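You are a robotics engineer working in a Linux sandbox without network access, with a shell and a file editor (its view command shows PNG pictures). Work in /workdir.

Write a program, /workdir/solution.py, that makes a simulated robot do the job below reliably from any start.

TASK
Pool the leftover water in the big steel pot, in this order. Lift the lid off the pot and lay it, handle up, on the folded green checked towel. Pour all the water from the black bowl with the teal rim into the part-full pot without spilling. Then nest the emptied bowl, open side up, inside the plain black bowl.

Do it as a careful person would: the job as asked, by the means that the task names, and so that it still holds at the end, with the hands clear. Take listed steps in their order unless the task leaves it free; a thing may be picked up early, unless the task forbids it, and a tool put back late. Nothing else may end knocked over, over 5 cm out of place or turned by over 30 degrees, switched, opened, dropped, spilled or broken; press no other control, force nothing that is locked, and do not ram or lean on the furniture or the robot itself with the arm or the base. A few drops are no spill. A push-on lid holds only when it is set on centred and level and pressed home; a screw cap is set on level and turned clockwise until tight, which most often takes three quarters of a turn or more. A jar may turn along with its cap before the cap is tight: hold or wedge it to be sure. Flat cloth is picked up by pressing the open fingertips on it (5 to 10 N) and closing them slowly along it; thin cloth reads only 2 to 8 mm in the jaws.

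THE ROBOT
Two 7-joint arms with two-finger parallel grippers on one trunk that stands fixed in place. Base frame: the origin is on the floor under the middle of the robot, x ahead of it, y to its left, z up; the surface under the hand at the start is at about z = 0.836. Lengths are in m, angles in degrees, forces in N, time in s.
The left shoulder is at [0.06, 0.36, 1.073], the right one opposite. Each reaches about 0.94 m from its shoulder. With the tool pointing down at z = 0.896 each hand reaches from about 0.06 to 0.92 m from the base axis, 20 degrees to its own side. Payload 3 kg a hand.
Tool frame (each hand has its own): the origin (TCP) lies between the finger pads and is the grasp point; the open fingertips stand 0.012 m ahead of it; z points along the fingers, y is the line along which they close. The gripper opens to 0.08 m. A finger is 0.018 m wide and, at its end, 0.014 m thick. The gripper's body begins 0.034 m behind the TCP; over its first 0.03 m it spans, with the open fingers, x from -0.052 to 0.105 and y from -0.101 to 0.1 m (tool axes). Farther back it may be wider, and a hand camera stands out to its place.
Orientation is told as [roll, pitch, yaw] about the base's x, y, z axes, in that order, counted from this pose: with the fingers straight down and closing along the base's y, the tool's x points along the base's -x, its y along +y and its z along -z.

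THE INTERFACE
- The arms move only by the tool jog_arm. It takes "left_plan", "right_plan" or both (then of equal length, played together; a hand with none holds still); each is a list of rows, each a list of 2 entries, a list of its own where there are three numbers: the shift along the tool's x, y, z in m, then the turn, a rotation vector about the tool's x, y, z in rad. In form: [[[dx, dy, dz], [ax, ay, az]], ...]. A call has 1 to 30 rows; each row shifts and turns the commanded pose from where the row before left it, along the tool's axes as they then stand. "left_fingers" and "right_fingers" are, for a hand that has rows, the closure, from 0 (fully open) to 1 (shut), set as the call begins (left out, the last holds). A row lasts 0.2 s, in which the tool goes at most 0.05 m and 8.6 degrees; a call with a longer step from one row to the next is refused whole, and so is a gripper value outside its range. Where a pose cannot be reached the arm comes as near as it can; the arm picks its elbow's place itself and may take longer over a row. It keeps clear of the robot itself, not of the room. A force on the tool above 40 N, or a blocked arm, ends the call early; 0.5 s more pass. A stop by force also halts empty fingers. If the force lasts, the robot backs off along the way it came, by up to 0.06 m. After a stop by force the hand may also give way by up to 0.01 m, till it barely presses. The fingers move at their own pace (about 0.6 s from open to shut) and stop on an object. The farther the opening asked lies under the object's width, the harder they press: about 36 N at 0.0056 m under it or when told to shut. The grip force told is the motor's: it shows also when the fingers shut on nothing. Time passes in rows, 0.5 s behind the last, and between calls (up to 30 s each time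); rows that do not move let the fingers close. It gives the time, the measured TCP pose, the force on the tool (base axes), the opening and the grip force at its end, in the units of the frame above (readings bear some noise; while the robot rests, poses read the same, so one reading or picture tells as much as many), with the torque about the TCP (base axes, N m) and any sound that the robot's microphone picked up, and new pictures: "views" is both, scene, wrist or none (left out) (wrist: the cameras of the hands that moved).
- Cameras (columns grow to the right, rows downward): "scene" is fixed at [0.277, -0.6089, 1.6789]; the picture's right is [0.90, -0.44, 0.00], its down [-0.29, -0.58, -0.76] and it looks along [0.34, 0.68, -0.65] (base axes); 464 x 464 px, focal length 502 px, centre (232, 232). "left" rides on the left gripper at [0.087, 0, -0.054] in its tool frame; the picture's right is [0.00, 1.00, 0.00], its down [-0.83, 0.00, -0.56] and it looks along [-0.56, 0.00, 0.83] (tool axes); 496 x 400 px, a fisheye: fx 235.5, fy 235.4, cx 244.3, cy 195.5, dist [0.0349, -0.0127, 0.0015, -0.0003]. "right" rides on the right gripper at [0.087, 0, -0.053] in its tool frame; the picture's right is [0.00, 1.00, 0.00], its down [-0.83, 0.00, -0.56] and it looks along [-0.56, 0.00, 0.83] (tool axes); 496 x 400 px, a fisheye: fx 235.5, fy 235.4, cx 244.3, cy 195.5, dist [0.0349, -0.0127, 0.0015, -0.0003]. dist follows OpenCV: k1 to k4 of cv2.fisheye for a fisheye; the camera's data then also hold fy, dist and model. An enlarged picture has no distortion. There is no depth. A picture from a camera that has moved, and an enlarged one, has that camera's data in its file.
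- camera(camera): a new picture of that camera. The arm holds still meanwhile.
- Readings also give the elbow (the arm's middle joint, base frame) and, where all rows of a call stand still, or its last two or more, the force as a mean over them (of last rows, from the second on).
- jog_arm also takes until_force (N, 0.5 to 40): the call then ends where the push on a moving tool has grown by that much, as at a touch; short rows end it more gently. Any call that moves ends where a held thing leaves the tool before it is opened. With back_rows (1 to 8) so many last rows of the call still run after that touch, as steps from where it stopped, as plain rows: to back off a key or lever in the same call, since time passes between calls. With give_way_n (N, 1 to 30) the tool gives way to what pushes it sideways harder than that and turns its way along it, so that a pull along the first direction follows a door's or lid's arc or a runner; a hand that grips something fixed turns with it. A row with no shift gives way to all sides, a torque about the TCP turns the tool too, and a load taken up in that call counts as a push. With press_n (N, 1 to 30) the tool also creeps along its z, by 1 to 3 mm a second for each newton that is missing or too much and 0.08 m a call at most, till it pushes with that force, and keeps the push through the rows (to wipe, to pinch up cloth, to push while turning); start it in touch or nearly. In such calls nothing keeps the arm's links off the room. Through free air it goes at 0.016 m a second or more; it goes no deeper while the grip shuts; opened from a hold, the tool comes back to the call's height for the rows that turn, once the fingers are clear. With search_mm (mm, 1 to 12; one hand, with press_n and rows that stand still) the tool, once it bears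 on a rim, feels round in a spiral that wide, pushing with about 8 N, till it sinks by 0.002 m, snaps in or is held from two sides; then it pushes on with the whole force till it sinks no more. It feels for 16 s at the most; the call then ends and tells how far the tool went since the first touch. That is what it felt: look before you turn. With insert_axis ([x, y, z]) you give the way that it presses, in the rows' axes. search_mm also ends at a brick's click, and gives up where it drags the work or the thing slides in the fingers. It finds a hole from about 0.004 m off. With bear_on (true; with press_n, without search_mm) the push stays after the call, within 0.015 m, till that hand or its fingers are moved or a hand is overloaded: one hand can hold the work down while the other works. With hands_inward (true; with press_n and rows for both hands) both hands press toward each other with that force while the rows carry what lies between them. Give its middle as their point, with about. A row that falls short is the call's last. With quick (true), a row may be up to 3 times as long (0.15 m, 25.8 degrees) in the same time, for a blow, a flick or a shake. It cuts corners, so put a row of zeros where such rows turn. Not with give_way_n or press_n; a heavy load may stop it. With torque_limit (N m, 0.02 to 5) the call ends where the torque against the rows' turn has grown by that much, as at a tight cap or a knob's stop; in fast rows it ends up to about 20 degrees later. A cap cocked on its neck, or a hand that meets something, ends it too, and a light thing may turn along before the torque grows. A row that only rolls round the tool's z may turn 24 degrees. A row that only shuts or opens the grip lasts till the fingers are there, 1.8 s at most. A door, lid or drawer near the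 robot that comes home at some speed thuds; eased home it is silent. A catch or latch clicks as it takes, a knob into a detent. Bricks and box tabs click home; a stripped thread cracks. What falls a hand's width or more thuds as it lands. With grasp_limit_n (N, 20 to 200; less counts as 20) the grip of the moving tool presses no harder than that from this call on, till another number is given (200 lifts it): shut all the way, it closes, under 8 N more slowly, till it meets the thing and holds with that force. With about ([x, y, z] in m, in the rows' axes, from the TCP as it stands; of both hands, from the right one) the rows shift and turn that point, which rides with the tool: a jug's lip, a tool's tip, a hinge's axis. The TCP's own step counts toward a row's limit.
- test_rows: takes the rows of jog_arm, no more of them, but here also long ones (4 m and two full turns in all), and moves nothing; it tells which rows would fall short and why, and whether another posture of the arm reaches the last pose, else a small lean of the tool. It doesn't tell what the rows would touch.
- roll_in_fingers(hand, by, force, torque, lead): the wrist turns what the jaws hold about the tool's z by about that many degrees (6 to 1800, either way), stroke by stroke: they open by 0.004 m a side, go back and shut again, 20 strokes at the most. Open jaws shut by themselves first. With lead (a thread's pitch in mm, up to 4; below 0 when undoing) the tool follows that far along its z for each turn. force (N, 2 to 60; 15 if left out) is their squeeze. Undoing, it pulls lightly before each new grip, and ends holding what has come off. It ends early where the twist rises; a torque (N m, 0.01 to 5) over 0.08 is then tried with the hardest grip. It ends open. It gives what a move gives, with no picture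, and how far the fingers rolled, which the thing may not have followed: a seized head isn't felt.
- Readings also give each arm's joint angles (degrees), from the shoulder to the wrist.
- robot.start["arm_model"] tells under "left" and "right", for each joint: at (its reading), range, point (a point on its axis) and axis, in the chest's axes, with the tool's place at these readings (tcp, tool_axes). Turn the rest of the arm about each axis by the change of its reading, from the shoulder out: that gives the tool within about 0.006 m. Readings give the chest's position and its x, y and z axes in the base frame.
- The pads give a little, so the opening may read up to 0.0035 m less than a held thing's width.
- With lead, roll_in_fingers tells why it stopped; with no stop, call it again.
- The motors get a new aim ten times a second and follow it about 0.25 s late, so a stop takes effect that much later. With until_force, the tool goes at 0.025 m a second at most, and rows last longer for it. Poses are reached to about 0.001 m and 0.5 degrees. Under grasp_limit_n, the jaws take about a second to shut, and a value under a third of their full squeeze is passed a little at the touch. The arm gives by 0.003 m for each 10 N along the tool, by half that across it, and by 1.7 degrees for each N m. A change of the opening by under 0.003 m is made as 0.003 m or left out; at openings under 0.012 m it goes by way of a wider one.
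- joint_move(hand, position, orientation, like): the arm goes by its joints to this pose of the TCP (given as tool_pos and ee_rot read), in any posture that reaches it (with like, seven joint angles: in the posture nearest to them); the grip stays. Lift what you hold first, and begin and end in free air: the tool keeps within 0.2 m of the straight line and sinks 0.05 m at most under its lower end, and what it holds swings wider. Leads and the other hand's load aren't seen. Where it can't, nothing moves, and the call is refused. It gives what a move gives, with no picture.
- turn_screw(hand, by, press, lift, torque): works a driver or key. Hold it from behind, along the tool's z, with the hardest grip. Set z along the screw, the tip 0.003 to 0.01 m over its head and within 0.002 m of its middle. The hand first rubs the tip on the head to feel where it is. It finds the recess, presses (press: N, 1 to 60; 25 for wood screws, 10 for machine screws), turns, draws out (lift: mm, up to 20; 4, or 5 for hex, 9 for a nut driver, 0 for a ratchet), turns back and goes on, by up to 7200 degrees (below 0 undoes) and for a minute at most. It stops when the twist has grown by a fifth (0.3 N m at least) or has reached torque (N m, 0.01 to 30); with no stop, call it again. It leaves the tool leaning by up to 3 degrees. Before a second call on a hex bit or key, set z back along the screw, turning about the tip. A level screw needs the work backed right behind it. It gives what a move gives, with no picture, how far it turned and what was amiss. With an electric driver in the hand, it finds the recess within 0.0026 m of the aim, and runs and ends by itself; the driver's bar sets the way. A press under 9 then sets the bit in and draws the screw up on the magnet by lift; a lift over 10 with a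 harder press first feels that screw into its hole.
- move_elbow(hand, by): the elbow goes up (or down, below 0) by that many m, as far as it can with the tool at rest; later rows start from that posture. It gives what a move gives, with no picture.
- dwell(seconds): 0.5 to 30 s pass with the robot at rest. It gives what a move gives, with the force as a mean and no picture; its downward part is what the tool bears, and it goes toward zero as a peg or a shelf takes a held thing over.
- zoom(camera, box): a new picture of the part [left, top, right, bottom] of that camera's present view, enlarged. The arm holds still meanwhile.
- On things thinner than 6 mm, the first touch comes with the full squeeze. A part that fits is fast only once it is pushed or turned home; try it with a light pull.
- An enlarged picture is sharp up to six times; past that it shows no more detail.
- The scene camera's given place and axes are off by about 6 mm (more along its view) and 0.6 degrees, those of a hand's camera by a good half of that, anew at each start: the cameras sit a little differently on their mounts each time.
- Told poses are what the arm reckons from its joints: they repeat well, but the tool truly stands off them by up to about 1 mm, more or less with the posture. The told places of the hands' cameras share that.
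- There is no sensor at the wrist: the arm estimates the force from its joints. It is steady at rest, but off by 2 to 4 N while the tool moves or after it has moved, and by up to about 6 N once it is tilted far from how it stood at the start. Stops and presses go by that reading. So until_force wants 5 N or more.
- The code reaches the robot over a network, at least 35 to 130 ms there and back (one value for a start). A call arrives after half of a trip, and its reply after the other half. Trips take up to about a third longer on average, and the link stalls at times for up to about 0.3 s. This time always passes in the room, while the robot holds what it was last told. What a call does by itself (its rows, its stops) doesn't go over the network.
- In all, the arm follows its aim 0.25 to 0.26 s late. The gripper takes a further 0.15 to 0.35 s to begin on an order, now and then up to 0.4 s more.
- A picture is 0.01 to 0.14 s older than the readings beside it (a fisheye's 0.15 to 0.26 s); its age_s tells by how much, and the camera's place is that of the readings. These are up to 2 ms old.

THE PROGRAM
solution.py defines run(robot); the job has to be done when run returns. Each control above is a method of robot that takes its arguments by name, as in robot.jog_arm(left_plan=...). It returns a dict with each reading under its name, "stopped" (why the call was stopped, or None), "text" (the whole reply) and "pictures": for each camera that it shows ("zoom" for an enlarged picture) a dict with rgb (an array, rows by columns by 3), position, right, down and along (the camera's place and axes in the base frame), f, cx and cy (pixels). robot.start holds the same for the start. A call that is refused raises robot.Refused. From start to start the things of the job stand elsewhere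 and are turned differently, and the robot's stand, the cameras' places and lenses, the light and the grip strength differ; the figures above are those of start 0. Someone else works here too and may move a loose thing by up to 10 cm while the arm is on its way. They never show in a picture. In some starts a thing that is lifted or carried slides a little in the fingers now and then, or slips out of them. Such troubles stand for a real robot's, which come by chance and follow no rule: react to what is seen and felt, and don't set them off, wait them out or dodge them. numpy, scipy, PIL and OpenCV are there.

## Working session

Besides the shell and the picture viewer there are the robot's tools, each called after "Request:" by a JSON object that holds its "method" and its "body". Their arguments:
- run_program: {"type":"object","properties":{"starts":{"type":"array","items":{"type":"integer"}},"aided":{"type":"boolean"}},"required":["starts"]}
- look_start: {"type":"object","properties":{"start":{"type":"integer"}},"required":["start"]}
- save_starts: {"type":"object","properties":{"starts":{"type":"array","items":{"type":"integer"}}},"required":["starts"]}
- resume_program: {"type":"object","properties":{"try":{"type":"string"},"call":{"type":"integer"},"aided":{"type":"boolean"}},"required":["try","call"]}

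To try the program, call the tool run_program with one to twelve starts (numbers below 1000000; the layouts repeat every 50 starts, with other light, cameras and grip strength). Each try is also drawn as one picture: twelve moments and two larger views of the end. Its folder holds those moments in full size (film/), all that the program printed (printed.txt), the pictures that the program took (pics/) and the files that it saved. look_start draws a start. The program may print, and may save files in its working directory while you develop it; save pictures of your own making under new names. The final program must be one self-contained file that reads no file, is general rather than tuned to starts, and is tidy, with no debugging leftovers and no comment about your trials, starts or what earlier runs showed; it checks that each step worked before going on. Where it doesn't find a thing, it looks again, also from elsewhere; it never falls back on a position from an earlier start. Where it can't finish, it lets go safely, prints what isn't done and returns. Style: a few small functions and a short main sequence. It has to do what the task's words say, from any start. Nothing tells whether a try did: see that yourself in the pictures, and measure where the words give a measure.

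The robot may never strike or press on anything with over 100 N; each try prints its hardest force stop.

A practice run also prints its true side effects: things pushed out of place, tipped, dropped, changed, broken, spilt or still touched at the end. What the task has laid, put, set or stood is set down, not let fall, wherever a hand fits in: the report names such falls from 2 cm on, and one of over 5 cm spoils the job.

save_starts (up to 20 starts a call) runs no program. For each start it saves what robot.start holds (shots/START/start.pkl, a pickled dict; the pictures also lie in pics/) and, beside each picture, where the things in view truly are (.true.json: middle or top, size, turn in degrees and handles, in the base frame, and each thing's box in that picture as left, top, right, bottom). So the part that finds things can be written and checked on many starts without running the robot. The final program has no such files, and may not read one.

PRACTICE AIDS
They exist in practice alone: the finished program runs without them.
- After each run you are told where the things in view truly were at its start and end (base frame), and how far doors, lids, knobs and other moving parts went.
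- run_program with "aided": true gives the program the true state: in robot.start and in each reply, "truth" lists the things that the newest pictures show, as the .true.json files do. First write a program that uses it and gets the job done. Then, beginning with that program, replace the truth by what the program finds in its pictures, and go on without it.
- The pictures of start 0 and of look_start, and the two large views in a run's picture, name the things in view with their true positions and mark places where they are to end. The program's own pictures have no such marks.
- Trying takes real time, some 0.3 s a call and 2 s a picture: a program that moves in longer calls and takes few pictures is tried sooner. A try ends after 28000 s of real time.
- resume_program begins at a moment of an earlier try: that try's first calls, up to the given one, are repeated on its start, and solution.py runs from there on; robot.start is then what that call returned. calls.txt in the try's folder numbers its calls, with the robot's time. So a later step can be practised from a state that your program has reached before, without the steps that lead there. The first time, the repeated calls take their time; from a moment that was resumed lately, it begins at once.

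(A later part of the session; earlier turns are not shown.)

```bash
cd /workdir; sed -n 1,560p solution.py
```

```text
"""Lay the pot's lid on the towel, pour the teal-rimmed bowl into the pot, nest it in the black bowl.

Lengths are in metres and angles in degrees, in the robot's base frame. A "key" is a pose written as
[x, y, z, yaw, tilt_x, tilt_y]. A "grip" is the tool's pose in the frame of what the keys move, and a
"hold" is {arm: grip} for the arms that move it.
"""
import itertools

import cv2
import numpy as np
from scipy.optimize import least_squares
from scipy.spatial import cKDTree
from scipy.spatial.transform import Rotation, Slerp

TABLE = 0.836
BOWL_R, BOWL_H = 0.083, 0.065
LID_R, LID_EDGE, LID_BAR = 0.131, 0.008, 0.030     # radius; heights of its edge and handle bar over its foot
POT_R, POT_EARS_R, POT_RIM, POT_TOP = 0.128, 0.165, TABLE + 0.173, TABLE + 0.211
TOWEL_SIDE, TOWEL_TOP = 0.16, TABLE + 0.017
RIM = TABLE + BOWL_H                               # height of a standing bowl's rim
HIGH = POT_TOP + 0.03                              # height at which fingers or the lid clear the pot
BOWL_HIGH = POT_TOP + 0.025 + BOWL_H               # height of the rim of a bowl that clears the pot
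NEST_TILT = (0, -9)                                # the slant at which a held bowl goes into the other
YAWS = np.arange(-180, 180, 15)


class Failed(Exception):
    """A step cannot be finished as it was begun."""


# ---------------------------------------------------------------- poses

def heading(angle):
    """The level unit vector of a bearing."""
    return np.array([np.cos(np.radians(angle)), np.sin(np.radians(angle))])


def bearing(vector):
    return np.degrees(np.arctan2(vector[..., 1], vector[..., 0]))


def wrap(angle):
    return (angle + 180) % 360 - 180


def apart(a, b):
    """The distance between places, seen from above."""
    return np.linalg.norm(a[..., :2] - b[..., :2], axis=-1)


def key(xy, z, yaw, tilt=(0, 0)):
    return np.array([*xy[:2], z, yaw, *tilt], float)


def raised(pose, by):
    return pose + [0, 0, by, 0, 0, 0]


def between(start, end, count):
    """Evenly spaced keys, turning the short way round."""
    return np.linspace(start, key(end, end[2], start[3] + wrap(end[3] - start[3]), end[4:]), count)


def matrix(keys):
    """4x4 poses of keys: tilted about a level axis, then turned about the vertical."""
    flat = np.reshape(keys, (-1, 6))
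    tilt = Rotation.from_rotvec(np.pad(flat[:, 4:], ((0, 0), (0, 1))), degrees=True)
    poses = np.tile(np.eye(4), (len(flat), 1, 1))
    poses[:, :3, :3] = (Rotation.from_euler("z", flat[:, 3:4], degrees=True) * tilt).as_matrix()
    poses[:, :3, 3] = flat[:, :3]
    return poses.reshape(np.shape(keys)[:-1] + (4, 4))


def as_key(pose):
    """The inverse of matrix, for one pose."""
    up = pose[2, :3]
    axis = np.array([up[1], -up[0], 0])
    tilt = axis / (np.linalg.norm(axis) + 1e-12) * np.degrees(np.arccos(np.clip(up[2], -1, 1)))
    level = pose[:3, :3] @ Rotation.from_rotvec(-tilt, degrees=True).as_matrix()
    return np.array([*pose[:3, 3], bearing(level[:, 0]), *tilt[:2]])


def turned(pose, by):
    """The key turned about its own upright axis."""
    return as_key(matrix(pose) @ matrix(key((0, 0), 0, by)))


def over(pose):
    """The key from which a thing is come down on, and to which the lid is lifted: clear of the pot, if askew too."""
    lean = matrix(pose)[:2, 2]
    return key(pose[:2] + 0.03 * lean, HIGH + LID_R * np.linalg.norm(lean), pose[3], pose[4:])


def circle(keys, radius, z, count):
    """Points round a circle in the frame of each key."""
    points = np.c_[radius * heading(np.arange(count) * 360 / count).T, np.full(count, z), np.ones(count)]
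    return np.swapaxes(matrix(keys) @ points.T, -1, -2)[..., :3]


def rigid(shift, turn=(0, 0, 0)):
    """The 4x4 pose of a shift and a rotation vector (radians)."""
    pose = np.eye(4)
    pose[:3, :3], pose[:3, 3] = Rotation.from_rotvec(turn).as_matrix(), shift
    return pose


def difference(a, b):
    """The shift and the rotation vector (radians) that lead from pose a to pose b, in a's axes."""
    step = np.linalg.inv(a) @ b
    return step[..., :3, 3], Rotation.from_matrix(step[..., :3, :3]).as_rotvec()


FREE = np.diag([-1.0, 1.0, -1.0, 1.0])                       # an empty hand, fingers straight down
LOOKOUT = matrix(key((0.02, 0), 0.42, 0, (0, 20))) @ FREE    # the hand's camera high over a place
WATCH = matrix(key((-0.17, 0), 0.27, 0)) @ FREE              # the hand's camera over and beside a place

# Where the pouring hand and the helping hand take a bowl's wall (origin amid the rim), leaning as it does there.
POURING = matrix(key((0.0705, 0), -0.025, 0, (0, 25)))
HELPING = matrix(key((-0.0755, 0), -0.015, 180, (0, 35)))


def astride(wall, flip):
    """The grip on that place of a bowl's wall; flip, 90 or -90, tells which finger is inside."""
    return wall @ matrix(key((0, 0), 0, flip)) @ FREE


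def lid_grip(tilt):
    """The grip on the lid (origin under its foot, x along the handle), leaning by `tilt`."""
    return matrix(key((0, 0), LID_BAR - 0.004, 0, tilt)) @ FREE


def backed(hold, by=0.06):
    """The same hold with the tools drawn back along their fingers."""
    return {arm: grip @ rigid([0, 0, -by]) for arm, grip in hold.items()}


# ---------------------------------------------------------------- seeing

PIXEL = 0.002     # scale of the top views, in which round things are circles


class View:
    """A hand camera's picture in log colours, freed of its cast and exposure."""

    def __init__(self, picture):
        self.camera = picture
        self.axes = np.array([picture["right"], picture["down"], picture["along"]])
        colours = np.log(picture["rgb"].astype(np.float32) + 8)
        middle = colours[:len(colours) * 3 // 5, 60:-60].reshape(-1, 3)
        self.colours = colours - np.median(middle - middle[:, 1:2], 0) - np.median(middle[:, 1])
        glare = picture["rgb"][..., 0] > 190     # the hue of what is nearly white is not to be trusted
        self.colours[glare] = self.colours[glare].mean(-1, keepdims=True)

    def project(self, points):
        """The pixels (column, row) where points show, and which of them are in clear view."""
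        camera, (rows, columns, _) = self.camera, self.colours.shape
        x, y, depth = np.moveaxis((points - camera["position"]) @ self.axes.T, -1, 0)
        off = np.hypot(x, y) + 1e-9
        angle = np.arctan2(off, depth)
        spread = angle * np.polyval([*camera["dist"][::-1], 1], angle ** 2) / off
        u, v = camera["cx"] + camera["f"] * spread * x, camera["cy"] + camera["fy"] * spread * y
        clear = (angle < 1.02) & (y < 0.55 * depth)     # the lens is dark beyond; the hand fills the bottom
        return np.stack([u, v], -1), clear & (u > 1) & (u < columns - 2) & (v > 1) & (v < rows - 2)

    def sample(self, places, z, frame=np.zeros(6)):
        """The colours of a 2D array of places at height z, in the frame of a key, and which of them are in view."""
        points = np.dstack([places, np.full(places.shape[:2], z)]) @ matrix(frame)[:3, :3].T + frame[:3]
        pixels, seen = self.project(points)
        return cv2.remap(self.colours, pixels.astype(np.float32), None, cv2.INTER_CUBIC), seen


def grid(half):
    """The offsets of a square top view's pixels from its middle."""
    steps = np.arange(-round(half / PIXEL), round(half / PIXEL) + 1) * PIXEL
    return np.stack(np.meshgrid(steps, steps, indexing="ij"), -1)


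def blur(image, width):
    return cv2.GaussianBlur(image.astype(np.float32), (0, 0), width / PIXEL)


def match(image, kernel):
    return cv2.filter2D(image.astype(np.float32), -1, kernel.astype(np.float32), borderType=cv2.BORDER_CONSTANT)


def ring(radius, width=0.0016, lobes=0):
    """A kernel that averages along a circle; with lobes, weighted by the circle's normal to that power."""
    offsets = grid(radius + 3 * width) @ [1, 1j]
    weights = np.exp(-0.5 * ((np.abs(offsets) - radius) / width) ** 2)
    return weights / weights.sum() * (np.exp(1j * lobes * np.angle(offsets)) if lobes else 1)


def slopes(colours, seen):
    """Brightness gradients as complex numbers, scaled so that any clear edge has a length near 1."""
    along_x, along_y = np.gradient(blur(colours.mean(-1), 0.0016))
    slope = (along_x + 1j * along_y) * (blur(seen, 0.003) > 0.98)
    return slope / np.hypot(np.abs(slope), 0.02 + 0.5 * blur(np.abs(slope), 0.005))


def outline(slope, radius, lobes):
    """How much of a circle round each place runs along edges: of either kind (2 lobes), or dark inside (1)."""
    kernel = ring(radius, lobes=lobes)
    return match((slope ** lobes).real, kernel.real) + match((slope ** lobes).imag, kernel.imag)


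def tealness(colours, seen):
    """0 to 1: more green than red, and about as much blue as green."""
    over_red, over_blue = colours[..., 1] - colours[..., 0], colours[..., 1] - colours[..., 2]
    return np.clip((over_red - 0.05) / 0.1, 0, 1) * (np.abs(over_blue + 0.03) < 0.04 + 0.4 * over_red) * seen


def score_teal(view, places, z):
    """Scores each place as the middle of a thin teal ring."""
    teal = tealness(*view.sample(places, z - 0.004))
    beside = np.maximum(match(teal, ring(BOWL_R - 0.02)), match(teal, ring(BOWL_R + 0.015)))
    return match(blur(teal, 0.002), ring(BOWL_R - 0.0025)) - beside


def score_black(view, places, z):
    """Scores a dark disc of a bowl's size that has no teal rim."""
    colours, seen = view.sample(places, z - 0.001)
    slope = slopes(colours, seen)
    pale = match((colours.mean(-1) > 0.2) & seen, ring(0.05, 0.012))
    teal = match(tealness(colours, seen), ring(BOWL_R - 0.003))
    return np.minimum(outline(slope, BOWL_R, 1), outline(slope, BOWL_R, 2)) - teal - 0.5 * pale


def score_lid(view, places, z):
    """Scores a bright disc of the lid's size."""
    colours, seen = view.sample(places, z + LID_EDGE)
    slope = slopes(colours, seen)
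    dark = match((colours.mean(-1) < -0.2) & seen, ring(0.09, 0.012))
    return (outline(slope, LID_R, 2) - outline(slope, LID_R, 1)) / 2 - 0.5 * dark


def score_pot(view, places, z):
    """Scores the pot by the outline of its lid or by its thin, bright rim."""
    colours, seen = view.sample(places, z)
    ridges = cv2.morphologyEx(blur(colours.mean(-1), 0.001), cv2.MORPH_TOPHAT, np.ones((7, 7)))
    ridges = np.clip(ridges / 0.25 - 0.2, 0, 1) * seen * (1 - tealness(colours, seen))
    beside = (match(ridges, ring(POT_R - 0.016)) + match(ridges, ring(POT_R + 0.012))) / 2
    return np.maximum(score_lid(view, places, z), match(ridges, ring(POT_R - 0.002)) - beside)


def score_towel(view, places, z):
    """Scores the share of a square that shows green checks; the dark table counts against it, a lid does not."""
    colours, seen = view.sample(places, z - 0.008)
    green = (colours[..., 1] - np.maximum(colours[..., 0], colours[..., 2]) > 0.12) & seen
    cloth = cv2.morphologyEx((blur(green, 0.003) > 0.5).astype(np.uint8), cv2.MORPH_CLOSE, np.ones((13, 13)))
    votes, offsets = np.where(cloth, 1, -0.5 * (colours.mean(-1) < 0)) * seen, grid(0.75 * TOWEL_SIDE)
    squares = [np.maximum(abs(offsets @ heading(a)), abs(offsets @ heading(a + 90))) < TOWEL_SIDE / 2
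               for a in range(0, 90, 6)]
    return np.max([match(votes, square / square.sum()) for square in squares], axis=0)


def peak(score, view, near, reach, z):
    """The best score within reach of a place, and where it is to a fraction of a pixel."""
    offsets = grid(reach + 0.15)
    scores = np.where(np.abs(offsets).max(-1) <= reach, score(view, near[:2] + offsets, z), -1)
    top = np.unravel_index(np.argmax(scores), scores.shape)
    close = np.linalg.norm(offsets - offsets[top], axis=-1) < 2.5 * PIXEL
    weights = np.maximum(scores[close] - 0.85 * scores[top], 1e-9)
    return scores[top], near[:2] + weights @ offsets[close] / weights.sum()


def locate(score, view, near, reach, z):
    """As peak, but then also a little higher and lower, since the camera's own height is not exact."""
    _, near = peak(score, view, near, reach, z)
    fits = [(*peak(score, view, near, 0.05, z + rise), rise) for rise in np.arange(-0.012, 0.013, 0.003)]
    return max(fits, key=lambda fit: fit[0] * (1 - 10 * abs(fit[2])))[:2]


def rim_pose(view, guess):
    """The key of the teal rim near a guess, fitted to the picture, and the share of it that shows as teal."""
    colours = cv2.GaussianBlur(view.colours, (0, 0), 1)
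    teal = tealness(colours - [0, 0.03, 0.03], view.camera["rgb"][..., 1] > 40) > 0.5
    depth = cv2.distanceTransform(teal.astype(np.uint8), cv2.DIST_L2, 5)
    spine = np.argwhere(teal & (depth >= cv2.dilate(depth, np.ones((3, 3))) - 0.5))[:, ::-1]

    def pose(fit):
        return guess + np.insert(fit, 3, 0) * [1, 1, 1, 0, 600, 600]

    def pixels(fit):
        return view.project(circle(pose(fit), BOWL_R - 0.0015, -0.003, 720))[0]

    fit = np.zeros(5)
    for scale in np.ptp(pixels(fit), axis=0).max() * np.array([0.06, 0.02, 0.008]):
        near = spine[cKDTree(pixels(fit)).query(spine)[0] < 4 * scale]
        if len(near) < 50:
            return guess, 0
        fit = least_squares(lambda fit: cKDTree(pixels(fit)).query(near)[0], fit,
                            loss="cauchy", f_scale=scale, x_scale=0.01, max_nfev=30).x
    return pose(fit), np.mean(cKDTree(np.argwhere(teal)[:, ::-1]).query(pixels(fit))[0] < 3)


def along_handle(view, lid):
    """The lid's key, turned so that x runs along the bar in its middle, whose edges all run one way."""
    offsets = grid(0.04)
    along_x, along_y = np.gradient(blur(view.sample(offsets, LID_BAR, lid)[0].mean(-1), 0.0016))
    middle = np.linalg.norm(offsets, axis=-1) < 0.022
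    return turned(lid, np.degrees(np.angle(-np.sum((along_x + 1j * along_y)[middle] ** 2))) / 2)


def edge_map(view, pot):
    """A picture's edges as vectors at twice their direction, without those of the pot's rim."""
    slope = slopes(view.colours, np.ones(view.colours.shape[:2])) ** 2
    rim = view.project(circle(key(pot, POT_RIM, 0), POT_R - 0.002, 0, 72))[0]
    return cv2.polylines(np.dstack([slope.real, slope.imag]), [rim.astype(np.int32)], True, (0, 0), 9)


def outline_share(view, edges, lids):
    """For each key of the lid, how much of its outline runs along edges."""
    pixels, seen = view.project(circle(lids, LID_R, LID_EDGE, 48))
    runs = np.angle((np.roll(pixels, 1, 1) - np.roll(pixels, -1, 1)) @ [1j, 1])
    columns, rows = np.moveaxis(np.rint(pixels * seen[..., None]).astype(int), -1, 0)
    return np.mean(-(edges[rows, columns] @ [1, 1j] * np.exp(-2j * runs)).real * seen, axis=1)


def lid_pose(views, pot, side):
    """The key that best fits a lid askew on the pot or leaning at that side of it, and how well it does.

    Of many poses in which it could rest, the best are kept and varied, against ever sharper edges.
    """
    chance, count = np.random.default_rng(0), 60000
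    places = pot + chance.uniform(0, 0.3, (count, 1)) * heading(side) + chance.uniform(-0.08, 0.08, (count, 2))
    on_pot = apart(places, pot) < 0.15
    tilts = np.where(on_pot, 25, 95) * np.sqrt(chance.random(count))
    heights = np.where(on_pot, POT_RIM + 0.035 * chance.random(count), TABLE + LID_R * heading(tilts)[1])
    lids = np.c_[places, heights, np.zeros(count), (tilts * heading(chance.uniform(0, 360, count))).T]
    edges = {view: edge_map(view, pot) for view in views}
    for width in 4, 3, 2, 1.5, 1, 0.7, 0.5:
        shares = np.mean([outline_share(view, blur(edges[view], width * PIXEL), lids) for view in views], axis=0)
        kept = lids[np.argsort(-shares)[:int(50 * width)]]
        spread = width * np.array([0.0012, 0.0012, 0.0012, 0, 0.6, 0.6])
        lids = np.vstack([kept, *chance.normal(kept, spread, (30, *kept.shape))])
    return kept[0], shares.max()


def wall_line(view, pot, angles):
    """The line behind the pot where the dark table ends at the lighter wall: support, bearing and offset."""
    offsets, along, lines = np.arange(POT_R, 0.5, PIXEL), np.arange(-0.9, 0.9, 0.012), []
    for angle in angles:
        places = pot + offsets[:, None, None] * heading(angle) + along[:, None] * heading(angle + 90)
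        colours, seen = view.sample(places, TABLE)
        light = colours.mean(-1)
        fine, broad = (np.roll(light, -n, 0) - np.roll(light, n, 0) for n in (1, 6))
        support = (np.clip(np.minimum(2 * fine, broad), -0.1, 0.4) * seen * np.roll(seen, -6, 0))[6:-6].sum(1)
        lines.append((support.max(), angle, pot @ heading(angle) + offsets[6 + np.argmax(support)]))
    return max(lines)


# ---------------------------------------------------------------- arms

# Balls (x, y, z, radius) that cover the fingers, the hand, its camera and the wrist, in the tool's frame.
HAND_BALLS = np.array(
    [(x, y, z, 0.012) for x in (-0.022, 0.022) for y in (-0.09, -0.045, 0, 0.045, 0.09) for z in (-0.045, -0.09)]
    + [(0, -0.027, 0, 0.008), (0, 0.027, 0, 0.008), (0.09, 0, -0.06, 0.028), (-0.03, 0, -0.07, 0.03)]
    + [(0, 0, -0.14, 0.055), (0, 0, -0.2, 0.06), (0, 0, -0.25, 0.06)])


class Arm:
    """One arm: its readings, the pose it was last told, and its kinematics for planning."""

    def __init__(self, cell, side):
        self.cell, self.side = cell, side
        model, chest = cell.readings["arm_model"][side], cell.readings["chest position"]
        self.at, self.range, self.axes = (np.array(model[name]) for name in ("at", "range", "axis"))
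        self.points, self.tcp = np.add(model["point"], chest), np.add(model["tcp"], chest)
        self.tool_axes = np.array(model["tool_axes"]).T
        self.shoulder = self.points[0]
        self.outward = np.sign(self.shoulder[1])
        self.aim = self.tool()

    def reading(self, name):
        return np.array(self.cell.readings[f"{self.side}_{name}"])

    def tool(self):
        """The measured pose of the tool."""
        turn = Rotation.from_euler("xyz", self.reading("ee_rot"), degrees=True)
        return rigid(self.reading("tool_pos"), turn.as_rotvec()) @ FREE

    def where(self, grip=FREE):
        """The key of what is held by that grip."""
        return as_key(self.aim @ np.linalg.inv(grip))

    def is_at(self, pose):
        shift, turn = difference(pose, self.tool())
        return np.linalg.norm(shift) < 0.008 and np.linalg.norm(turn) < 0.06

    def grips(self):
        """Whether the jaws press on something as thin as a bowl's wall or the lid's handle."""
        return 0.0012 < self.reading("width") < 0.012 and self.reading("grip_force") > 5

    def reckon(self, rows, trust):
        """Carries the told pose on by the rows, then draws it toward the measured one."""
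        for shift, turn in rows:
            self.aim = self.aim @ rigid(shift, turn)
        trust = trust if self.is_at(self.aim) else 1
        self.aim = self.aim @ rigid(*trust * np.array(difference(self.aim, self.tool())))

    def chain(self, joints):
        """Joint axes, joint places and tool poses for many sets of joint angles."""
        turn, shift = np.tile(np.eye(3), (len(joints), 1, 1)), np.zeros((len(joints), 3))
        axes, points = [], []
        for axis, point, angle in zip(self.axes, self.points, (joints - self.at).T):
            axes.append(turn @ axis)
            points.append(turn @ point + shift)
            turn = turn @ Rotation.from_rotvec(np.outer(angle, axis), degrees=True).as_matrix()
            shift = points[-1] - turn @ point
        tools = np.tile(np.eye(4), (len(joints), 1, 1))
        tools[:, :3, :3], tools[:, :3, 3] = turn @ self.tool_axes, turn @ self.tcp + shift
        return np.stack(axes, 1), np.stack(points, 1), tools

    def solve(self, joints, goals, rounds):
        """Damped least-squares inverse kinematics; gives the joints and how far the tools stay off."""
        middle, half = self.range.mean(1), np.ptp(self.range, axis=1) / 2
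        for _ in range(rounds):
            axes, points, tools = self.chain(joints)
            twist = Rotation.from_matrix(goals[:, :3, :3] @ tools[:, :3, :3].transpose(0, 2, 1)).as_rotvec()
            miss = np.hstack([goals[:, :3, 3] - tools[:, :3, 3], 0.3 * twist])
            jacobian = np.concatenate([np.cross(axes, tools[:, None, :3, 3] - points), 0.3 * axes], 2)
            ease = -0.15 * ((joints - middle) / half) ** 5 - 0.15 * np.radians(joints) * [0, 0, 1, 0, 0, 0, 0]
            rest = miss - np.einsum("nj,njk->nk", ease, jacobian)
            pull = np.linalg.solve(jacobian.transpose(0, 2, 1) @ jacobian + 2e-4 * np.eye(6), rest[..., None])
            step = np.degrees(ease + (jacobian @ pull)[..., 0])
            step *= 20 / np.maximum(np.abs(step).max(1, keepdims=True), 20)
            joints = np.clip(joints + step, *self.range.T)
        return joints, np.linalg.norm(miss, axis=1)

    def natural(self, tools):
        """The joints, elbow up, for tools that point roughly down."""
        swing = bearing(tools[:, :3, 3] - self.shoulder)
        joints = np.tile([0.0, 0, 0, 110, 0, 70, 0], (len(tools), 1))
        joints[:, 0] = -self.outward * swing
        middle = self.range[6].mean()
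        joints[:, 6] = middle + wrap(self.outward * (bearing(-tools[:, :3, 0]) - swing) - middle)
        return self.solve(joints, tools, 20)[0]

    def follow(self, tools, from_here):
        """For ways (n, steps, 4, 4): the joints along them, and ratings of their margins (1 is ample)."""
        joints = np.tile(self.reading("joint angles"), (len(tools), 1)) if from_here else self.natural(tools[:, 0])
        course, ratings = [], []
        for goals in tools.transpose(1, 0, 2, 3):
            joints, miss = self.solve(joints, goals, 6)
            margin = np.minimum(joints - self.range[:, 0], self.range[:, 1] - joints).min(1)
            stretch, fold = joints[:, 3] - 30, joints[:, 5]
            ratings.append(np.min([margin / 20, stretch / 20, fold / 20, 2.5 - miss / 0.002], axis=0))
            course.append(joints)
        return np.stack(course, 1), np.stack(ratings, 1)

    def balls(self, joints):
        """Centres and radii of balls that cover the hand, wrist, forearm and elbow."""
        _, points, tools = self.chain(joints)
        hand = np.einsum("nij,bj->nbi", tools[:, :3, :3], HAND_BALLS[:, :3]) + tools[:, None, :3, 3]
        share = np.linspace(0, 1, 5)[:, None]
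        forearm = points[:, None, 3] * share + points[:, None, 5] * (1 - share)
        return np.concatenate([hand, forearm], 1), np.r_[HAND_BALLS[:, 3], 0.09, 0.085, 0.07, 0.07, 0.08]


class Cell:
    """The robot, and what is known of the things round it."""

    SHAPES = {"pot": [(POT_EARS_R, POT_TOP)], "teal bowl": [(BOWL_R, RIM)], "black bowl": [(BOWL_R, RIM)],
              "lid": [(LID_R, TOWEL_TOP + 0.012), (0.05, TOWEL_TOP + 0.034)]}     # upright cylinders: radius, top

    def __init__(self, robot):
        self.robot, self.readings = robot, dict(robot.start)
        self.arms = [Arm(self, "left"), Arm(self, "right")]
        self.places = {}                  # the lid has a place of its own once it is off the pot
        self.wall = None                  # its normal and offset
        self.handle = 0                   # bearing of the lid's handle
        self.uncovered = None             # where the pot stood when its lid was lifted
        self.hold, self.rest = {}, None   # what grips the thing in hand, and a key where that can be put down

    def call(self, name, **arguments):
        try:
            reply = getattr(self.robot, name)(**arguments)
        except self.robot.Refused as refusal:
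            raise Failed(f"{name} was refused: {refusal}") from refusal
        self.readings.update(reply)
        return reply

    def other(self, arm):
        return self.arms[arm is self.arms[0]]

    def arm_for(self, place):
        return min(self.arms, key=lambda arm: apart(arm.shoulder, place))

    def room(self, centres, radii, skip):
        """The least gap between balls and the table, the wall, the trunk and the things not skipped."""
        posts = [(self.places[name], *shape) for name, shapes in self.SHAPES.items() for shape in shapes
                 if name in self.places and name not in skip]
        posts += [(arm.shoulder, 0.11, arm.shoulder[2]) for arm in self.arms] + [(np.array([-0.16, 0]), 0.04, 2)]
        gaps = [centres[..., 2] - TABLE] + ([self.wall[1] - centres[..., :2] @ self.wall[0]] if self.wall else [])
        for place, radius, top in posts:
            out, over = apart(centres, place) - radius, centres[..., 2] - top
            gaps.append(np.hypot(np.maximum(out, 0), np.maximum(over, 0)) + np.minimum(np.maximum(out, over), 0))
        return (np.min(gaps, axis=0) - radii).min(-1)


def rate(hold, ways, skip=(), from_here=False):
    """Rates ways (n, steps, 6) by joint margins and room: 1 is ample, under 0 will not do.

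    Of good ways, those that begin nearer the present joint angles rate a little higher.
    """
    ways = np.array(ways)
    ratings, bodies, turning = [], [], 0
    for arm, grip in hold.items():
        course, margins = arm.follow(matrix(ways) @ grip, from_here)
        centres, radii = arm.balls(course.reshape(-1, 7))
        ratings += [margins.ravel(), arm.cell.room(centres, radii, skip) / 0.02]
        bodies.append(centres)
        turning += np.linalg.norm(course[:, 0] - arm.reading("joint angles"), axis=1) / len(hold)
    if from_here:
        idle = arm.cell.other(arm)
        bodies.append(idle.balls(idle.reading("joint angles")[None])[0])
    for one, two in itertools.permutations(bodies, 2):
        gaps = np.linalg.norm(one[:, radii > 0.04, None] - two[:, None], axis=-1) - radii[radii > 0.04, None] - radii
        ratings.append(gaps.min((1, 2)) / 0.02 - 1)
    ratings = np.clip(np.min(ratings, axis=0), -10, 2).reshape(len(ways), -1)
    return np.minimum(ratings.min(1), 0.9) + 0.1 * ratings.mean(1) - 0.05 - turning / 1500


def best(hold, ways, skip=(), cost=0, from_here=False):
    """The highest rating less cost, and the way that has it."""
    merits = rate(hold, ways, skip, from_here) - cost
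    return merits.max(), ways[np.argmax(merits)]


# ---------------------------------------------------------------- moving

def jog(arms, rows, closure=None, **options):
    """Plays one list of rows for each arm; gives why the call stopped, or None."""
    for arm, plan in zip(arms, rows):
        options[f"{arm.side}_plan"] = np.asarray(plan).tolist()
        if closure is not None:
            options[f"{arm.side}_fingers"] = closure
    reply = arms[0].cell.call("jog_arm", **options)
    cut_short = reply["stopped"] or "out of reach" in reply["text"]
    for arm, plan in zip(arms, rows):
        arm.reckon(plan, 1 if cut_short else 0.25 if len(arms) == 1 and closure is None else 0)
    return reply["stopped"]


def set_jaws(arms, width):
    jog(list(arms), np.zeros((len(arms), 1, 2, 3)), 1 - width / 0.08)


def glide(tracks, speed=0.2, spin=35.0, **options):
    """Moves tools along tracks {arm: poses} in smooth strokes of that top pace; gives why it stopped, or None."""
    steps = [np.linalg.norm(difference(poses[:-1], poses[1:]), axis=-1) for poses in tracks.values()]
    times = np.max([np.maximum(length / speed, np.degrees(angle) / spin) for length, angle in steps], axis=0)
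    clock = np.r_[0, np.cumsum(times + 1e-9)]
    strokes = int(np.ceil(clock[-1] / 3.95))
    share = np.linspace(0, 1, max(2, int(np.ceil(7.5 * clock[-1] / strokes))) + 1)
    for stroke in range(strokes):
        moments = np.minimum((stroke + share ** 2 * (3 - 2 * share)) / strokes, 1) * clock[-1]
        rows = []
        for poses in tracks.values():
            turns = Slerp(clock, Rotation.from_matrix(poses[:, :3, :3]))(moments)
```

```bash
cd /workdir; sed -n 560,1075p solution.py
```

```text
            turns = Slerp(clock, Rotation.from_matrix(poses[:, :3, :3]))(moments)
            places = np.stack([np.interp(moments, clock, column) for column in poses[:, :3, 3].T], 1)
            back = turns[:-1].inv()
            rows.append(np.stack([back.apply(np.diff(places, axis=0)), (back * turns[1:]).as_rotvec()], 1))
        stopped = jog(list(tracks), rows, **options)
        if stopped:
            return stopped
    return None


def move(hold, keys, **options):
    """Moves a hold through the keys, making up once for any shortfall; a touch that was asked for ends it."""
    for way in (keys, keys[-1:]):
        tracks = {}
        for arm, grip in hold.items():
            corners = [arm.where(grip), *way]
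            tracks[arm] = matrix(np.vstack([between(a, b, 12) for a, b in zip(corners, corners[1:])])) @ grip
        stopped = glide(tracks, **options)
        if not all(arm.grips() for arm in hold if arm in arm.cell.hold):
            raise Failed("what was held has left the fingers")
        if stopped and "until_force" not in options:
            raise Failed(stopped)
        if stopped or all(arm.is_at(poses[-1]) for arm, poses in tracks.items()):
            return
    raise Failed("an arm did not get where it was sent")


def travel(hold, goal, **options):
    """Takes one hand to a key through free air, by the best of a few detours and either way round."""
    (arm, grip), = hold.items()
    start, ways, costs = arm.where(grip), [], []
    for turns, late, up, draw in itertools.product((-360, 0, 360), (0, 0.5), (0, 0.1), (0, 0.25)):
        end = key(goal, goal[2], start[3] + wrap(goal[3] - start[3]) + turns, goal[4:])
        middle = end + (0.5 - late) * (start - end)
        middle[:2] += draw * (arm.shoulder - middle[:3])[:2]
        middle[2] = (start[2] + end[2]) / 2 + up
        ways.append(np.vstack([np.linspace(start, middle, 9)[1:], np.linspace(middle, end, 9)[1:]]))
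        costs.append(abs(end[3] - start[3]) / 900 + 0.4 * late + 2 * up + draw)
    move(hold, best(hold, ways, cost=np.array(costs), from_here=True)[1], **options)


def park(arm):
    """Takes an empty hand out of the way."""
    travel({arm: FREE}, key(arm.shoulder[:2] + 0.36 * heading(30 * arm.outward), 1.25, 0))


# ---------------------------------------------------------------- finding

# For each thing: how a view is scored for it, at what height, and the least scores that count near its last
# place and anywhere. Near its last place, a corner of the towel that peeps from under the lid is enough.
LOOKS = {"pot": (score_pot, POT_RIM, 0.27, 0.4), "lid": (score_lid, TOWEL_TOP, 0.35, 0.45),
         "towel": (score_towel, TOWEL_TOP, 0.012, 0.5), "teal bowl": (score_teal, RIM, 0.2, 0.3),
         "black bowl": (score_black, RIM, 0.27, 0.4)}
AHEAD, AHEAD_REACH = np.array([0.8, 0.1]), 0.62     # the square in front of the robot that is searched
STANDPOINTS = np.array([(0.42, 0.4), (0.42, 0.05), (0.42, -0.25), (0.62, 0.25), (0.42, 0.62)])


def look(arm):
    return View(arm.cell.call("camera", camera=arm.side)["pictures"][arm.side])


def look_from(hold, place, z, facing=None):
    """Takes a hand's camera to a place, facing about that bearing or as suits the arm, and looks."""
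    (arm, _), = hold.items()
    cost = 0 if facing is None else np.abs(wrap(YAWS - facing)) / 100
    travel(hold, best(hold, [[key(place, z, yaw)] for yaw in YAWS], cost=cost, from_here=True)[1][0])
    return look(arm)


def notice(cell, name, views, anywhere=False):
    """Looks for a thing round its last place, or anywhere; notes it and tells whether it showed."""
    score, z, least, sure = LOOKS[name]
    near, reach, least = (AHEAD, AHEAD_REACH, sure) if anywhere else (cell.places[name], 0.13, least)
    merit, place, view = max(((*locate(score, view, near, reach, z), view) for view in views), key=lambda fit: fit[0])
    if merit >= least:
        cell.places[name] = place
        if name == ("lid" if "lid" in cell.places else "pot"):
            cell.handle = along_handle(view, key(place, z, 0))[3]
    return merit >= least


def find(cell, name, view):
    """Finds a thing again in a view, and gives how far it is from its last place."""
    last = cell.places[name]
    if not notice(cell, name, [view]):
        raise Failed(f"the {name} is not to be seen where it was")
    return apart(cell.places[name], last)


def survey(cell):
    """Looks over the table from one standpoint after another until every thing in sight has been found."""
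    left, right = cell.arms
    views = [look(left), look(right)]
    park(right)
    views.append(look_from({left: LOOKOUT}, STANDPOINTS[0], TABLE))
    cell.places.pop("lid", None)
    missing = set(LOOKS)
    for place in STANDPOINTS[1:]:
        views.append(look_from({left: LOOKOUT}, place, TABLE))
        missing = {name for name in missing if not notice(cell, name, views, anywhere=True)}
        if missing in ({"lid"}, {"towel"}, set()):     # the lid may be on the pot, or on the towel
            break
    if missing - {"lid"} - set(cell.places):
        raise Failed(f"not found: {', '.join(missing - {'lid'})}")
    if cell.wall is None:
        _, angle, offset = max(wall_line(view, cell.places["pot"], np.arange(-75, 76)) for view in views)
        cell.wall = (heading(angle), offset)


def seek_fallen(cell):
    """The key of the lid if it has fallen on or against the pot on its way to the towel, else None."""
    pot, side = cell.uncovered, bearing(cell.places["towel"] - cell.uncovered)
    arm = cell.arm_for(pot + 0.24 * heading(side))
    park(cell.other(arm))
    views = [look_from({arm: WATCH}, pot + out * heading(side), POT_RIM, side + turn)
             for out, turn in ((0.06, 235), (0, 195), (0.14, 165))]
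    lid, share = lid_pose(views, pot, side)
    if share < 0.43:
        return None
    cell.places["pot"] = pot     # a lid askew misleads the survey about both
    cell.places.pop("lid", None)
    up = matrix(lid)[:3, 2]
    lid[:3] += 0.004 * up        # too deep a grip would leave the handle loose behind the pads
    return along_handle(min(views, key=lambda view: up @ view.camera["along"]), lid)


# ---------------------------------------------------------------- planning

def column(xy, first, last, yaw):
    """A way straight up or down."""
    return np.linspace(key(xy, first, yaw), key(xy, last, yaw), 4)


def clearance(cell, places, skip):
    """How far places are from the wall and from the outlines of all things but one."""
    gaps = [apart(places, cell.places[name]) - shapes[0][0] for name, shapes in cell.SHAPES.items()
            if name in cell.places and name != skip]
    return np.min([cell.wall[1] - places @ cell.wall[0], *gaps], axis=0)


def lid_spot(cell, arm, draw):
    """The free place for the lid, which is wider than the towel, nearest the towel's middle drawn toward an arm."""
    aim = cell.places["towel"] + draw * heading(bearing(arm.shoulder[:2] - cell.places["towel"]))
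    spots = aim + grid(0.06).reshape(-1, 2)
    lacking = np.maximum(LID_R + 0.012 - clearance(cell, spots, "lid"), 0)
    return spots[np.argmin(apart(spots, aim) + 10 * lacking)]


def plan_lid(cell, lid):
    """For the lid at that key: the hold, the key to take it at and the key to lay it at."""
    takes = [np.linspace(end, over(end), 4) for end in (lid, turned(lid, 180))]
    under = ["pot" if apart(lid, cell.places["pot"]) < POT_EARS_R else "lid"]
    tilts, plans = itertools.product((-15, 0, 15), (-30, -15, 0, 15)), []
    for arm, tilt, draw in itertools.product(cell.arms, tilts, (0, 0.02)):
        hold, spot = {arm: lid_grip(tilt)}, lid_spot(cell, arm, draw)
        taken = np.minimum(rate(hold, takes, under), rate(backed(hold), takes, under) + 0.5)
        laid, lay = best(hold, [column(spot, TOWEL_TOP, HIGH + 0.02, yaw) for yaw in YAWS], ["lid"])
        merit = min(taken.max(), laid) - np.hypot(*tilt) / 40 - 40 * draw
        plans.append((merit, hold, takes[taken.argmax()][0], lay[0]))
    return max(plans, key=lambda plan: plan[0])[1:]


def pour_ways(pot):
    """Ways that tip the bowl about its lip, which stays over the pot's middle and sinks toward it."""
    return np.array([[key(pot - heading(yaw + side) * BOWL_R * heading(tilt)[0],
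                          BOWL_HIGH - 0.045 * min(tilt / 60, 1) + BOWL_R * heading(tilt)[1],
                          yaw, tilt * heading(side + 90)) for tilt in np.linspace(0, 90, 7)]
                     for yaw in YAWS for side in range(90, 271, 30)])


def rate_pours(hold, pours):
    """As rate, preferring to pour straight away from the hand."""
    return rate(hold, pours) - 0.1 * np.abs(pours[:, -1, 4]) / 90


def shortlist(merits, ways):
    """The indices of the eight best ways, no two of which begin at the same yaw."""
    order = np.argsort(-merits)
    return order[np.sort(np.unique(ways[order, 0, 3], return_index=True)[1])[:8]]


def plan_carry(cell, main):
    """The two hands' hold, and their way from the bowl's place, or a roomier one nearby, to over the pot."""
    pours = pour_ways(cell.places["pot"])
    lifts = np.array([column(spot, RIM, BOWL_HIGH, yaw) for spot in open_spots(cell) for yaw in YAWS])
    shifts = apart(lifts[:, 0], cell.places["teal bowl"])
    plans = []
    for flip, other_flip in itertools.product((-90, 90), repeat=2):
        pouring, helping = {main: astride(POURING, flip)}, {cell.other(main): astride(HELPING, other_flip)}
        hold, poured = pouring | helping, rate_pours(pouring, pours)
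        ends = np.minimum(rate(hold, pours[:, :1]), rate(backed(helping, 0.08), pours[:, :1]))
        ends = np.minimum(ends, poured.max()) - 0.3 * (poured < 0.5)
        starts = np.minimum(rate(hold, lifts, ["teal bowl"]), rate(backed(hold), lifts[:, :1], ["teal bowl"]))
        starts -= shifts + 0.25 * (shifts > 0)
        pairs = list(itertools.product(shortlist(starts, lifts), shortlist(ends, pours)))
        ways = [np.vstack([lifts[a], between(lifts[a, -1], pours[b, 0], 6)[1:]]) for a, b in pairs]
        for (a, b), way, merit in zip(pairs, ways, rate(hold, ways, ["teal bowl"])):
            extra = 0.15 * (starts[a] + ends[b]) - abs(way[-1, 3] - way[0, 3]) / 2000
            plans.append((min(merit, starts[a], ends[b]) + extra, hold, way))
    return max(plans, key=lambda plan: plan[0])[1:]


def open_spots(cell):
    """Places within the things' span, and so on the table, to which the teal bowl can be slid straight."""
    teal, axes = cell.places["teal bowl"], np.array([cell.wall[0], heading(bearing(cell.wall[0]) + 90)])
    span = (np.array(list(cell.places.values())) - teal) @ axes.T
    shifts = np.array(list(itertools.product(np.arange(-2, 4), np.arange(-7, 8)))) * 0.04
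    shifts = shifts[((shifts >= span.min(0)) & (shifts <= span.max(0))).all(1)] @ axes
    gaps = clearance(cell, teal + np.linspace(0, 1, 6)[:, None, None] * shifts, "teal bowl") - BOWL_R
    return teal + shifts[(gaps >= np.minimum(gaps[0], 0.02) - 0.005).all(0)]


def plan_astride(arm, ways, shallower=0, cost=0):
    """One hand's hold on the teal bowl's wall and the best of the ways for it."""
    holds = [backed({arm: astride(POURING, flip)}, shallower) for flip in (-90, 90)]
    plans = [(*best(hold, ways, ["teal bowl"], cost), hold) for hold in holds]
    _, way, hold = max(plans, key=lambda plan: plan[0])
    return hold, way


def plan_nest(cell, hold):
    """The yaw at which to bring the bowl down into the black one, the hand rather on the robot's side."""
    (arm, _), = hold.items()
    black = cell.places["black bowl"]
    ways = [np.linspace(key(black, RIM + 0.02, yaw, NEST_TILT), key(black, BOWL_HIGH, yaw), 4) for yaw in YAWS]
    beyond = np.maximum(heading(YAWS - bearing(black - arm.shoulder[:2]))[0], 0)
    return best(hold, ways, ["black bowl"], 0.2 * beyond)[1][0, 3]


# ---------------------------------------------------------------- handling

def shut(arm, grip):
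    """Shuts the jaws, and notes the grip if they have met something."""
    set_jaws([arm], 0)
    if not arm.grips():
        raise Failed("the fingers shut on nothing")
    arm.cell.hold[arm] = grip


def close_on(hold, pose):
    """Moves the open fingers round a thing at that key and grips it."""
    (arm, grip), = hold.items()
    move(backed(hold), [pose], speed=0.12)
    move(hold, [pose], speed=0.04, until_force=9)
    if not arm.is_at(matrix(pose) @ grip):
        raise Failed("the fingers met something on their way")
    shut(arm, grip)


def sight(hold, name, pose):
    """Looks at the thing that is about to be taken at that key, and gives the key where it is."""
    (arm, _), = hold.items()
    if find(arm.cell, name, look(arm)) > 0.03:
        raise Failed(f"the {name} has been moved")
    turn = 0 if name == "teal bowl" else wrap(2 * (arm.cell.handle - pose[3])) / 2
    return key(arm.cell.places[name], pose[2], pose[3] + turn, pose[4:])


def take(cell, hold, name, pose):
    """Comes down on a thing that is expected at that key, looking for it on the way, and grips it."""
    set_jaws(hold, 0.04)
    travel(backed(hold), over(pose))
    cell.rest = sight(hold, name, pose)
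    if name == "teal bowl":     # unlike the lid, it fits the picture from close by too
        move(backed(hold), [cell.rest], speed=0.12)
        cell.rest = sight(hold, name, cell.rest)
    close_on(hold, cell.rest)
    if name != "pot":
        del cell.places[name]


def gauge(cell, view):
    """Gives the key of the bowl in the hand, having corrected the grip if enough of the rim shows to tell it."""
    (arm, grip), = cell.hold.items()
    pose, shown = rim_pose(view, arm.where(grip))
    if shown > 0.4:
        cell.hold[arm] = np.linalg.inv(matrix(pose)) @ arm.tool()
    return arm.where(cell.hold[arm])


def lower(hold, pose):
    """Brings what is held down to that key, or until it is borne."""
    move(hold, [raised(pose, 0.025)], speed=0.12)
    move(hold, [raised(pose, -0.005)], speed=0.02, until_force=6)


def release(hold, width, by=0.06):
    """Opens the jaws and draws the fingers straight back."""
    set_jaws(hold, width)
    for arm, grip in list(hold.items()):
        del arm.cell.hold[arm]
        move(backed({arm: grip}, by), [arm.where(grip)], speed=0.05)


def rise(arm):
    """Takes an empty hand straight up until it is higher than the pot."""
    here = arm.where()
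    if here[2] < HIGH:
        move({arm: FREE}, [key(here, HIGH + 0.03, here[3], here[4:])])


def clear_hands(cell):
    """Puts down what is still held where it can rest, and parks both hands."""
    hold = cell.hold = {arm: grip for arm, grip in cell.hold.items() if arm.grips()}
    if hold:
        arm, grip = next(iter(hold.items()))
        here = arm.where(grip)
        if apart(here, cell.rest) > 0.02:
            top = max(here[2], HIGH + cell.rest[2] - TABLE)
            move(hold, [key(here, top, here[3]), key(cell.rest, top, cell.rest[3])], speed=0.07, spin=15)
        lower(hold, cell.rest)
        release(hold, 0.03)
    for arm in cell.arms:
        rise(arm)
        park(arm)
    set_jaws(cell.arms, 0.08)


# ---------------------------------------------------------------- the job

def lift_lid(cell):
    """Lifts the lid off the pot, or from where it has come to lie; gives the key to lay it at."""
    name = "lid" if "lid" in cell.places else "pot"
    place = cell.places[name]
    z = POT_RIM if name == "pot" else TOWEL_TOP if apart(place, cell.places["towel"]) < 0.2 else TABLE
    hold, taken, laid = plan_lid(cell, key(place, z, cell.handle))
    park(cell.other(*hold))
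    take(cell, hold, name, taken)
    cell.uncovered = cell.places["pot"]
    move(hold, [over(cell.rest)], speed=0.05)
    return laid


def lift_fallen(cell, lid):
    """Lifts the lid from that key, however it leans; gives the key to lay it at."""
    hold, taken, cell.rest = plan_lid(cell, lid)
    if rate(backed(hold), [[taken]], ["pot"])[0] < -0.7:
        raise Failed("there is no room for a hand at the lid's handle")
    park(cell.other(*hold))
    set_jaws(hold, 0.04)
    travel(backed(hold), over(taken))
    close_on(hold, taken)
    move(hold, [over(taken)], speed=0.05)
    return cell.rest


def lay_lid(cell):
    """Lays the lid on the towel, and sees from above that it lies there."""
    fallen = None if cell.uncovered is None else seek_fallen(cell)
    laid = lift_lid(cell) if fallen is None else lift_fallen(cell, fallen)
    hold = dict(cell.hold)
    (arm, _), = hold.items()
    travel(hold, over(laid), speed=0.14)
    cell.rest = laid
    lower(hold, laid)
    release(hold, 0.04)
    cell.places["lid"] = laid[:2]
    rise(arm)
    view, meant = look(arm), apart(laid, cell.places["towel"])
    find(cell, "lid", view)
    notice(cell, "towel", [view])     # it only shows if the lid is off its middle
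    if apart(cell.places["lid"], cell.places["towel"]) > meant + 0.03:
        raise Failed("the lid does not lie amid the towel")


def take_in_both_hands(cell, main):
    """Grips the teal bowl, first sliding it to where both hands have room if need be; gives the way to the pot."""
    teal, helper = cell.places["teal bowl"], cell.other(main)
    both, way = plan_carry(cell, main)
    hold, helping = {main: both[main]}, {helper: both[helper]}
    slides = [np.vstack([column(teal, HIGH, RIM, yaw), between(key(teal, RIM, yaw), way[0], 6)]) for yaw in YAWS]
    start = best(hold, slides, ["teal bowl"], np.abs(wrap(YAWS - way[0, 3])) / 200)[1][3]
    park(helper)
    take(cell, hold, "teal bowl", start)
    if apart(start, way[0]) > 0.01 or start[3] != way[0, 3]:
        move(hold, [raised(cell.rest, 0.003), raised(way[0], 0.003), way[0]], speed=0.06, spin=20)
        cell.rest = way[0]
    set_jaws(helping, 0.04)
    travel(backed(helping), raised(cell.rest, 0.04))
    close_on(helping, cell.rest)
    return way


def pour_water(cell):
    """Carries the teal bowl level in both hands to over the pot, where one hand empties it."""
    main = cell.arm_for(cell.places["black bowl"])
    helper = cell.other(main)
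    way = take_in_both_hands(cell, main)
    move(cell.hold, [key(cell.rest, BOWL_HIGH, cell.rest[3])], speed=0.06)
    move(cell.hold, [way[-1]], speed=0.07, spin=15)
    release({helper: cell.hold[helper]}, 0.03, 0.08)
    if not notice(cell, "pot", [look(helper)]):
        find(cell, "pot", look_from({helper: WATCH}, cell.places["pot"], POT_RIM))
    park(helper)
    gauge(cell, look(main))
    pours = pour_ways(cell.places["pot"])
    pour = pours[np.argmax(rate_pours(cell.hold, pours) - apart(pours[:, 0], way[-1]))]
    travel(cell.hold, pour[0], speed=0.05, spin=15)
    move(cell.hold, pour[1:], spin=24)
    cell.call("dwell", seconds=2)     # on its side, the flared bowl can keep no water
    move(cell.hold, pour[-2::-1])
    if np.hypot(*gauge(cell, look(main))[4:]) > 15:
        raise Failed("the bowl has turned in the fingers and may not be empty")


def take_emptied(cell, arm):
    """Takes the teal bowl up from the table in one hand."""
    lifts = [column(cell.places["teal bowl"], RIM, BOWL_HIGH, yaw) for yaw in YAWS]
    hold, lift = plan_astride(arm, lifts)
    take(cell, hold, "teal bowl", lift[0])
    move(hold, [key(cell.rest, BOWL_HIGH, cell.rest[3])], speed=0.06)


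def hover_over_black(cell, arm):
    """Brings the held bowl to just over the black one, looking from high and from low; gives its yaw."""
    for _ in range(3):
        yaw = plan_nest(cell, cell.hold)
        travel(cell.hold, key(cell.places["black bowl"], BOWL_HIGH, yaw))
        find(cell, "black bowl", look(arm))
        black = cell.places["black bowl"]
        move(cell.hold, [key(black, BOWL_HIGH, yaw), key(black, RIM + 0.11, yaw)], speed=0.12)
        view = look(arm)
        gauge(cell, view)
        view.colours[:] = view.colours.mean(-1, keepdims=True)     # so that the teal rim in front does not count
        if notice(cell, "black bowl", [view]) and apart(cell.places["black bowl"], black) < 0.02:
            break
    cell.places["black bowl"] = black
    return yaw


def set_in(cell, arm):
    """Puts the held bowl into the black one, on a slant as the outer finger is in the way; regrips its very rim."""
    yaw = hover_over_black(cell, arm)
    hold = dict(cell.hold)
    cell.rest = key(cell.places["black bowl"] - 0.003 * heading(yaw), RIM + 0.024, yaw, NEST_TILT)
    lower(hold, cell.rest)
    release(hold, 0.012, 0.01)
    shut(arm, rigid([0, 0, 0.016]) @ hold[arm])


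def take_by_rim(cell, arm, askew):
    """Grips the very rim of the bowl that sits at that key, about where it is highest."""
    turns = np.arange(-60, 61, 20)
    poses = [turned(askew, bearing(-matrix(askew)[:2, 2]) + turn) for turn in turns]
    ways = [np.linspace(pose, raised(pose, 0.15), 4) for pose in poses]
    hold, way = plan_astride(arm, ways, 0.018, np.abs(turns) / 100)
    set_jaws(hold, 0.025)
    travel(backed(hold), way[-1])
    move(backed(hold), [way[0]], speed=0.12)
    cell.rest = rim_pose(look(arm), way[0])[0]
    close_on(hold, cell.rest)


def seat(cell, arm):
    """Levels the bowl that is held by its very rim, lowers it home and lets go."""
    slanted, black = gauge(cell, look(arm)), cell.places["black bowl"]
    move(cell.hold, [raised(slanted, 0.01), key(black, RIM + 0.028, slanted[3])], speed=0.03)
    move(cell.hold, [key(black, RIM + 0.008, slanted[3])], speed=0.015, until_force=6)
    release(cell.hold, 0.012)
    rise(arm)


def nest_bowl(cell):
    """Nests the teal bowl in the black one, and sees from above that it sits there level."""
    arm = cell.arm_for(cell.places["black bowl"])
    if not cell.hold and apart(cell.places["teal bowl"], cell.places["black bowl"]) > BOWL_R:
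        take_emptied(cell, arm)
    if cell.hold:
        set_in(cell, arm)
        seat(cell, arm)
    nested = key(cell.places["black bowl"], RIM + 0.01, 0)
    for _ in range(3):
        pose, shown = rim_pose(look_from({arm: WATCH}, nested, RIM), nested)
        if shown < 0.6 or apart(pose, nested) > 0.03:
            break
        if np.hypot(*pose[4:]) < 9:
            return
        take_by_rim(cell, arm, pose)
        seat(cell, arm)
    raise Failed("the bowl does not sit level in the black one")


def persist(cell, step):
    """Does a step; if it fails, frees the hands, looks round afresh and tries again."""
    for attempt in range(7):
        try:
            if attempt:
                clear_hands(cell)
                survey(cell)
            return step(cell)
        except Failed as trouble:
            print(f"Setback: {trouble}")
    raise Failed("it failed at every attempt")


def withdraw(cell):
    """Leaves the hands empty and out of the way."""
    for _ in range(3):
        try:
            return clear_hands(cell)
        except Failed as trouble:
            print(f"The hands are not clear yet: {trouble}")


def run(robot):
    cell = Cell(robot)
    steps = {"lay the lid on the towel": lay_lid, "pour the water into the pot": pour_water,
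             "nest the bowl in the black one": nest_bowl}
    try:
        survey(cell)
        for name, step in list(steps.items()):
            persist(cell, step)
            del steps[name]
    except Failed as trouble:
        print(f"Not done: {'; '.join(steps)} ({trouble})")
    withdraw(cell)
```

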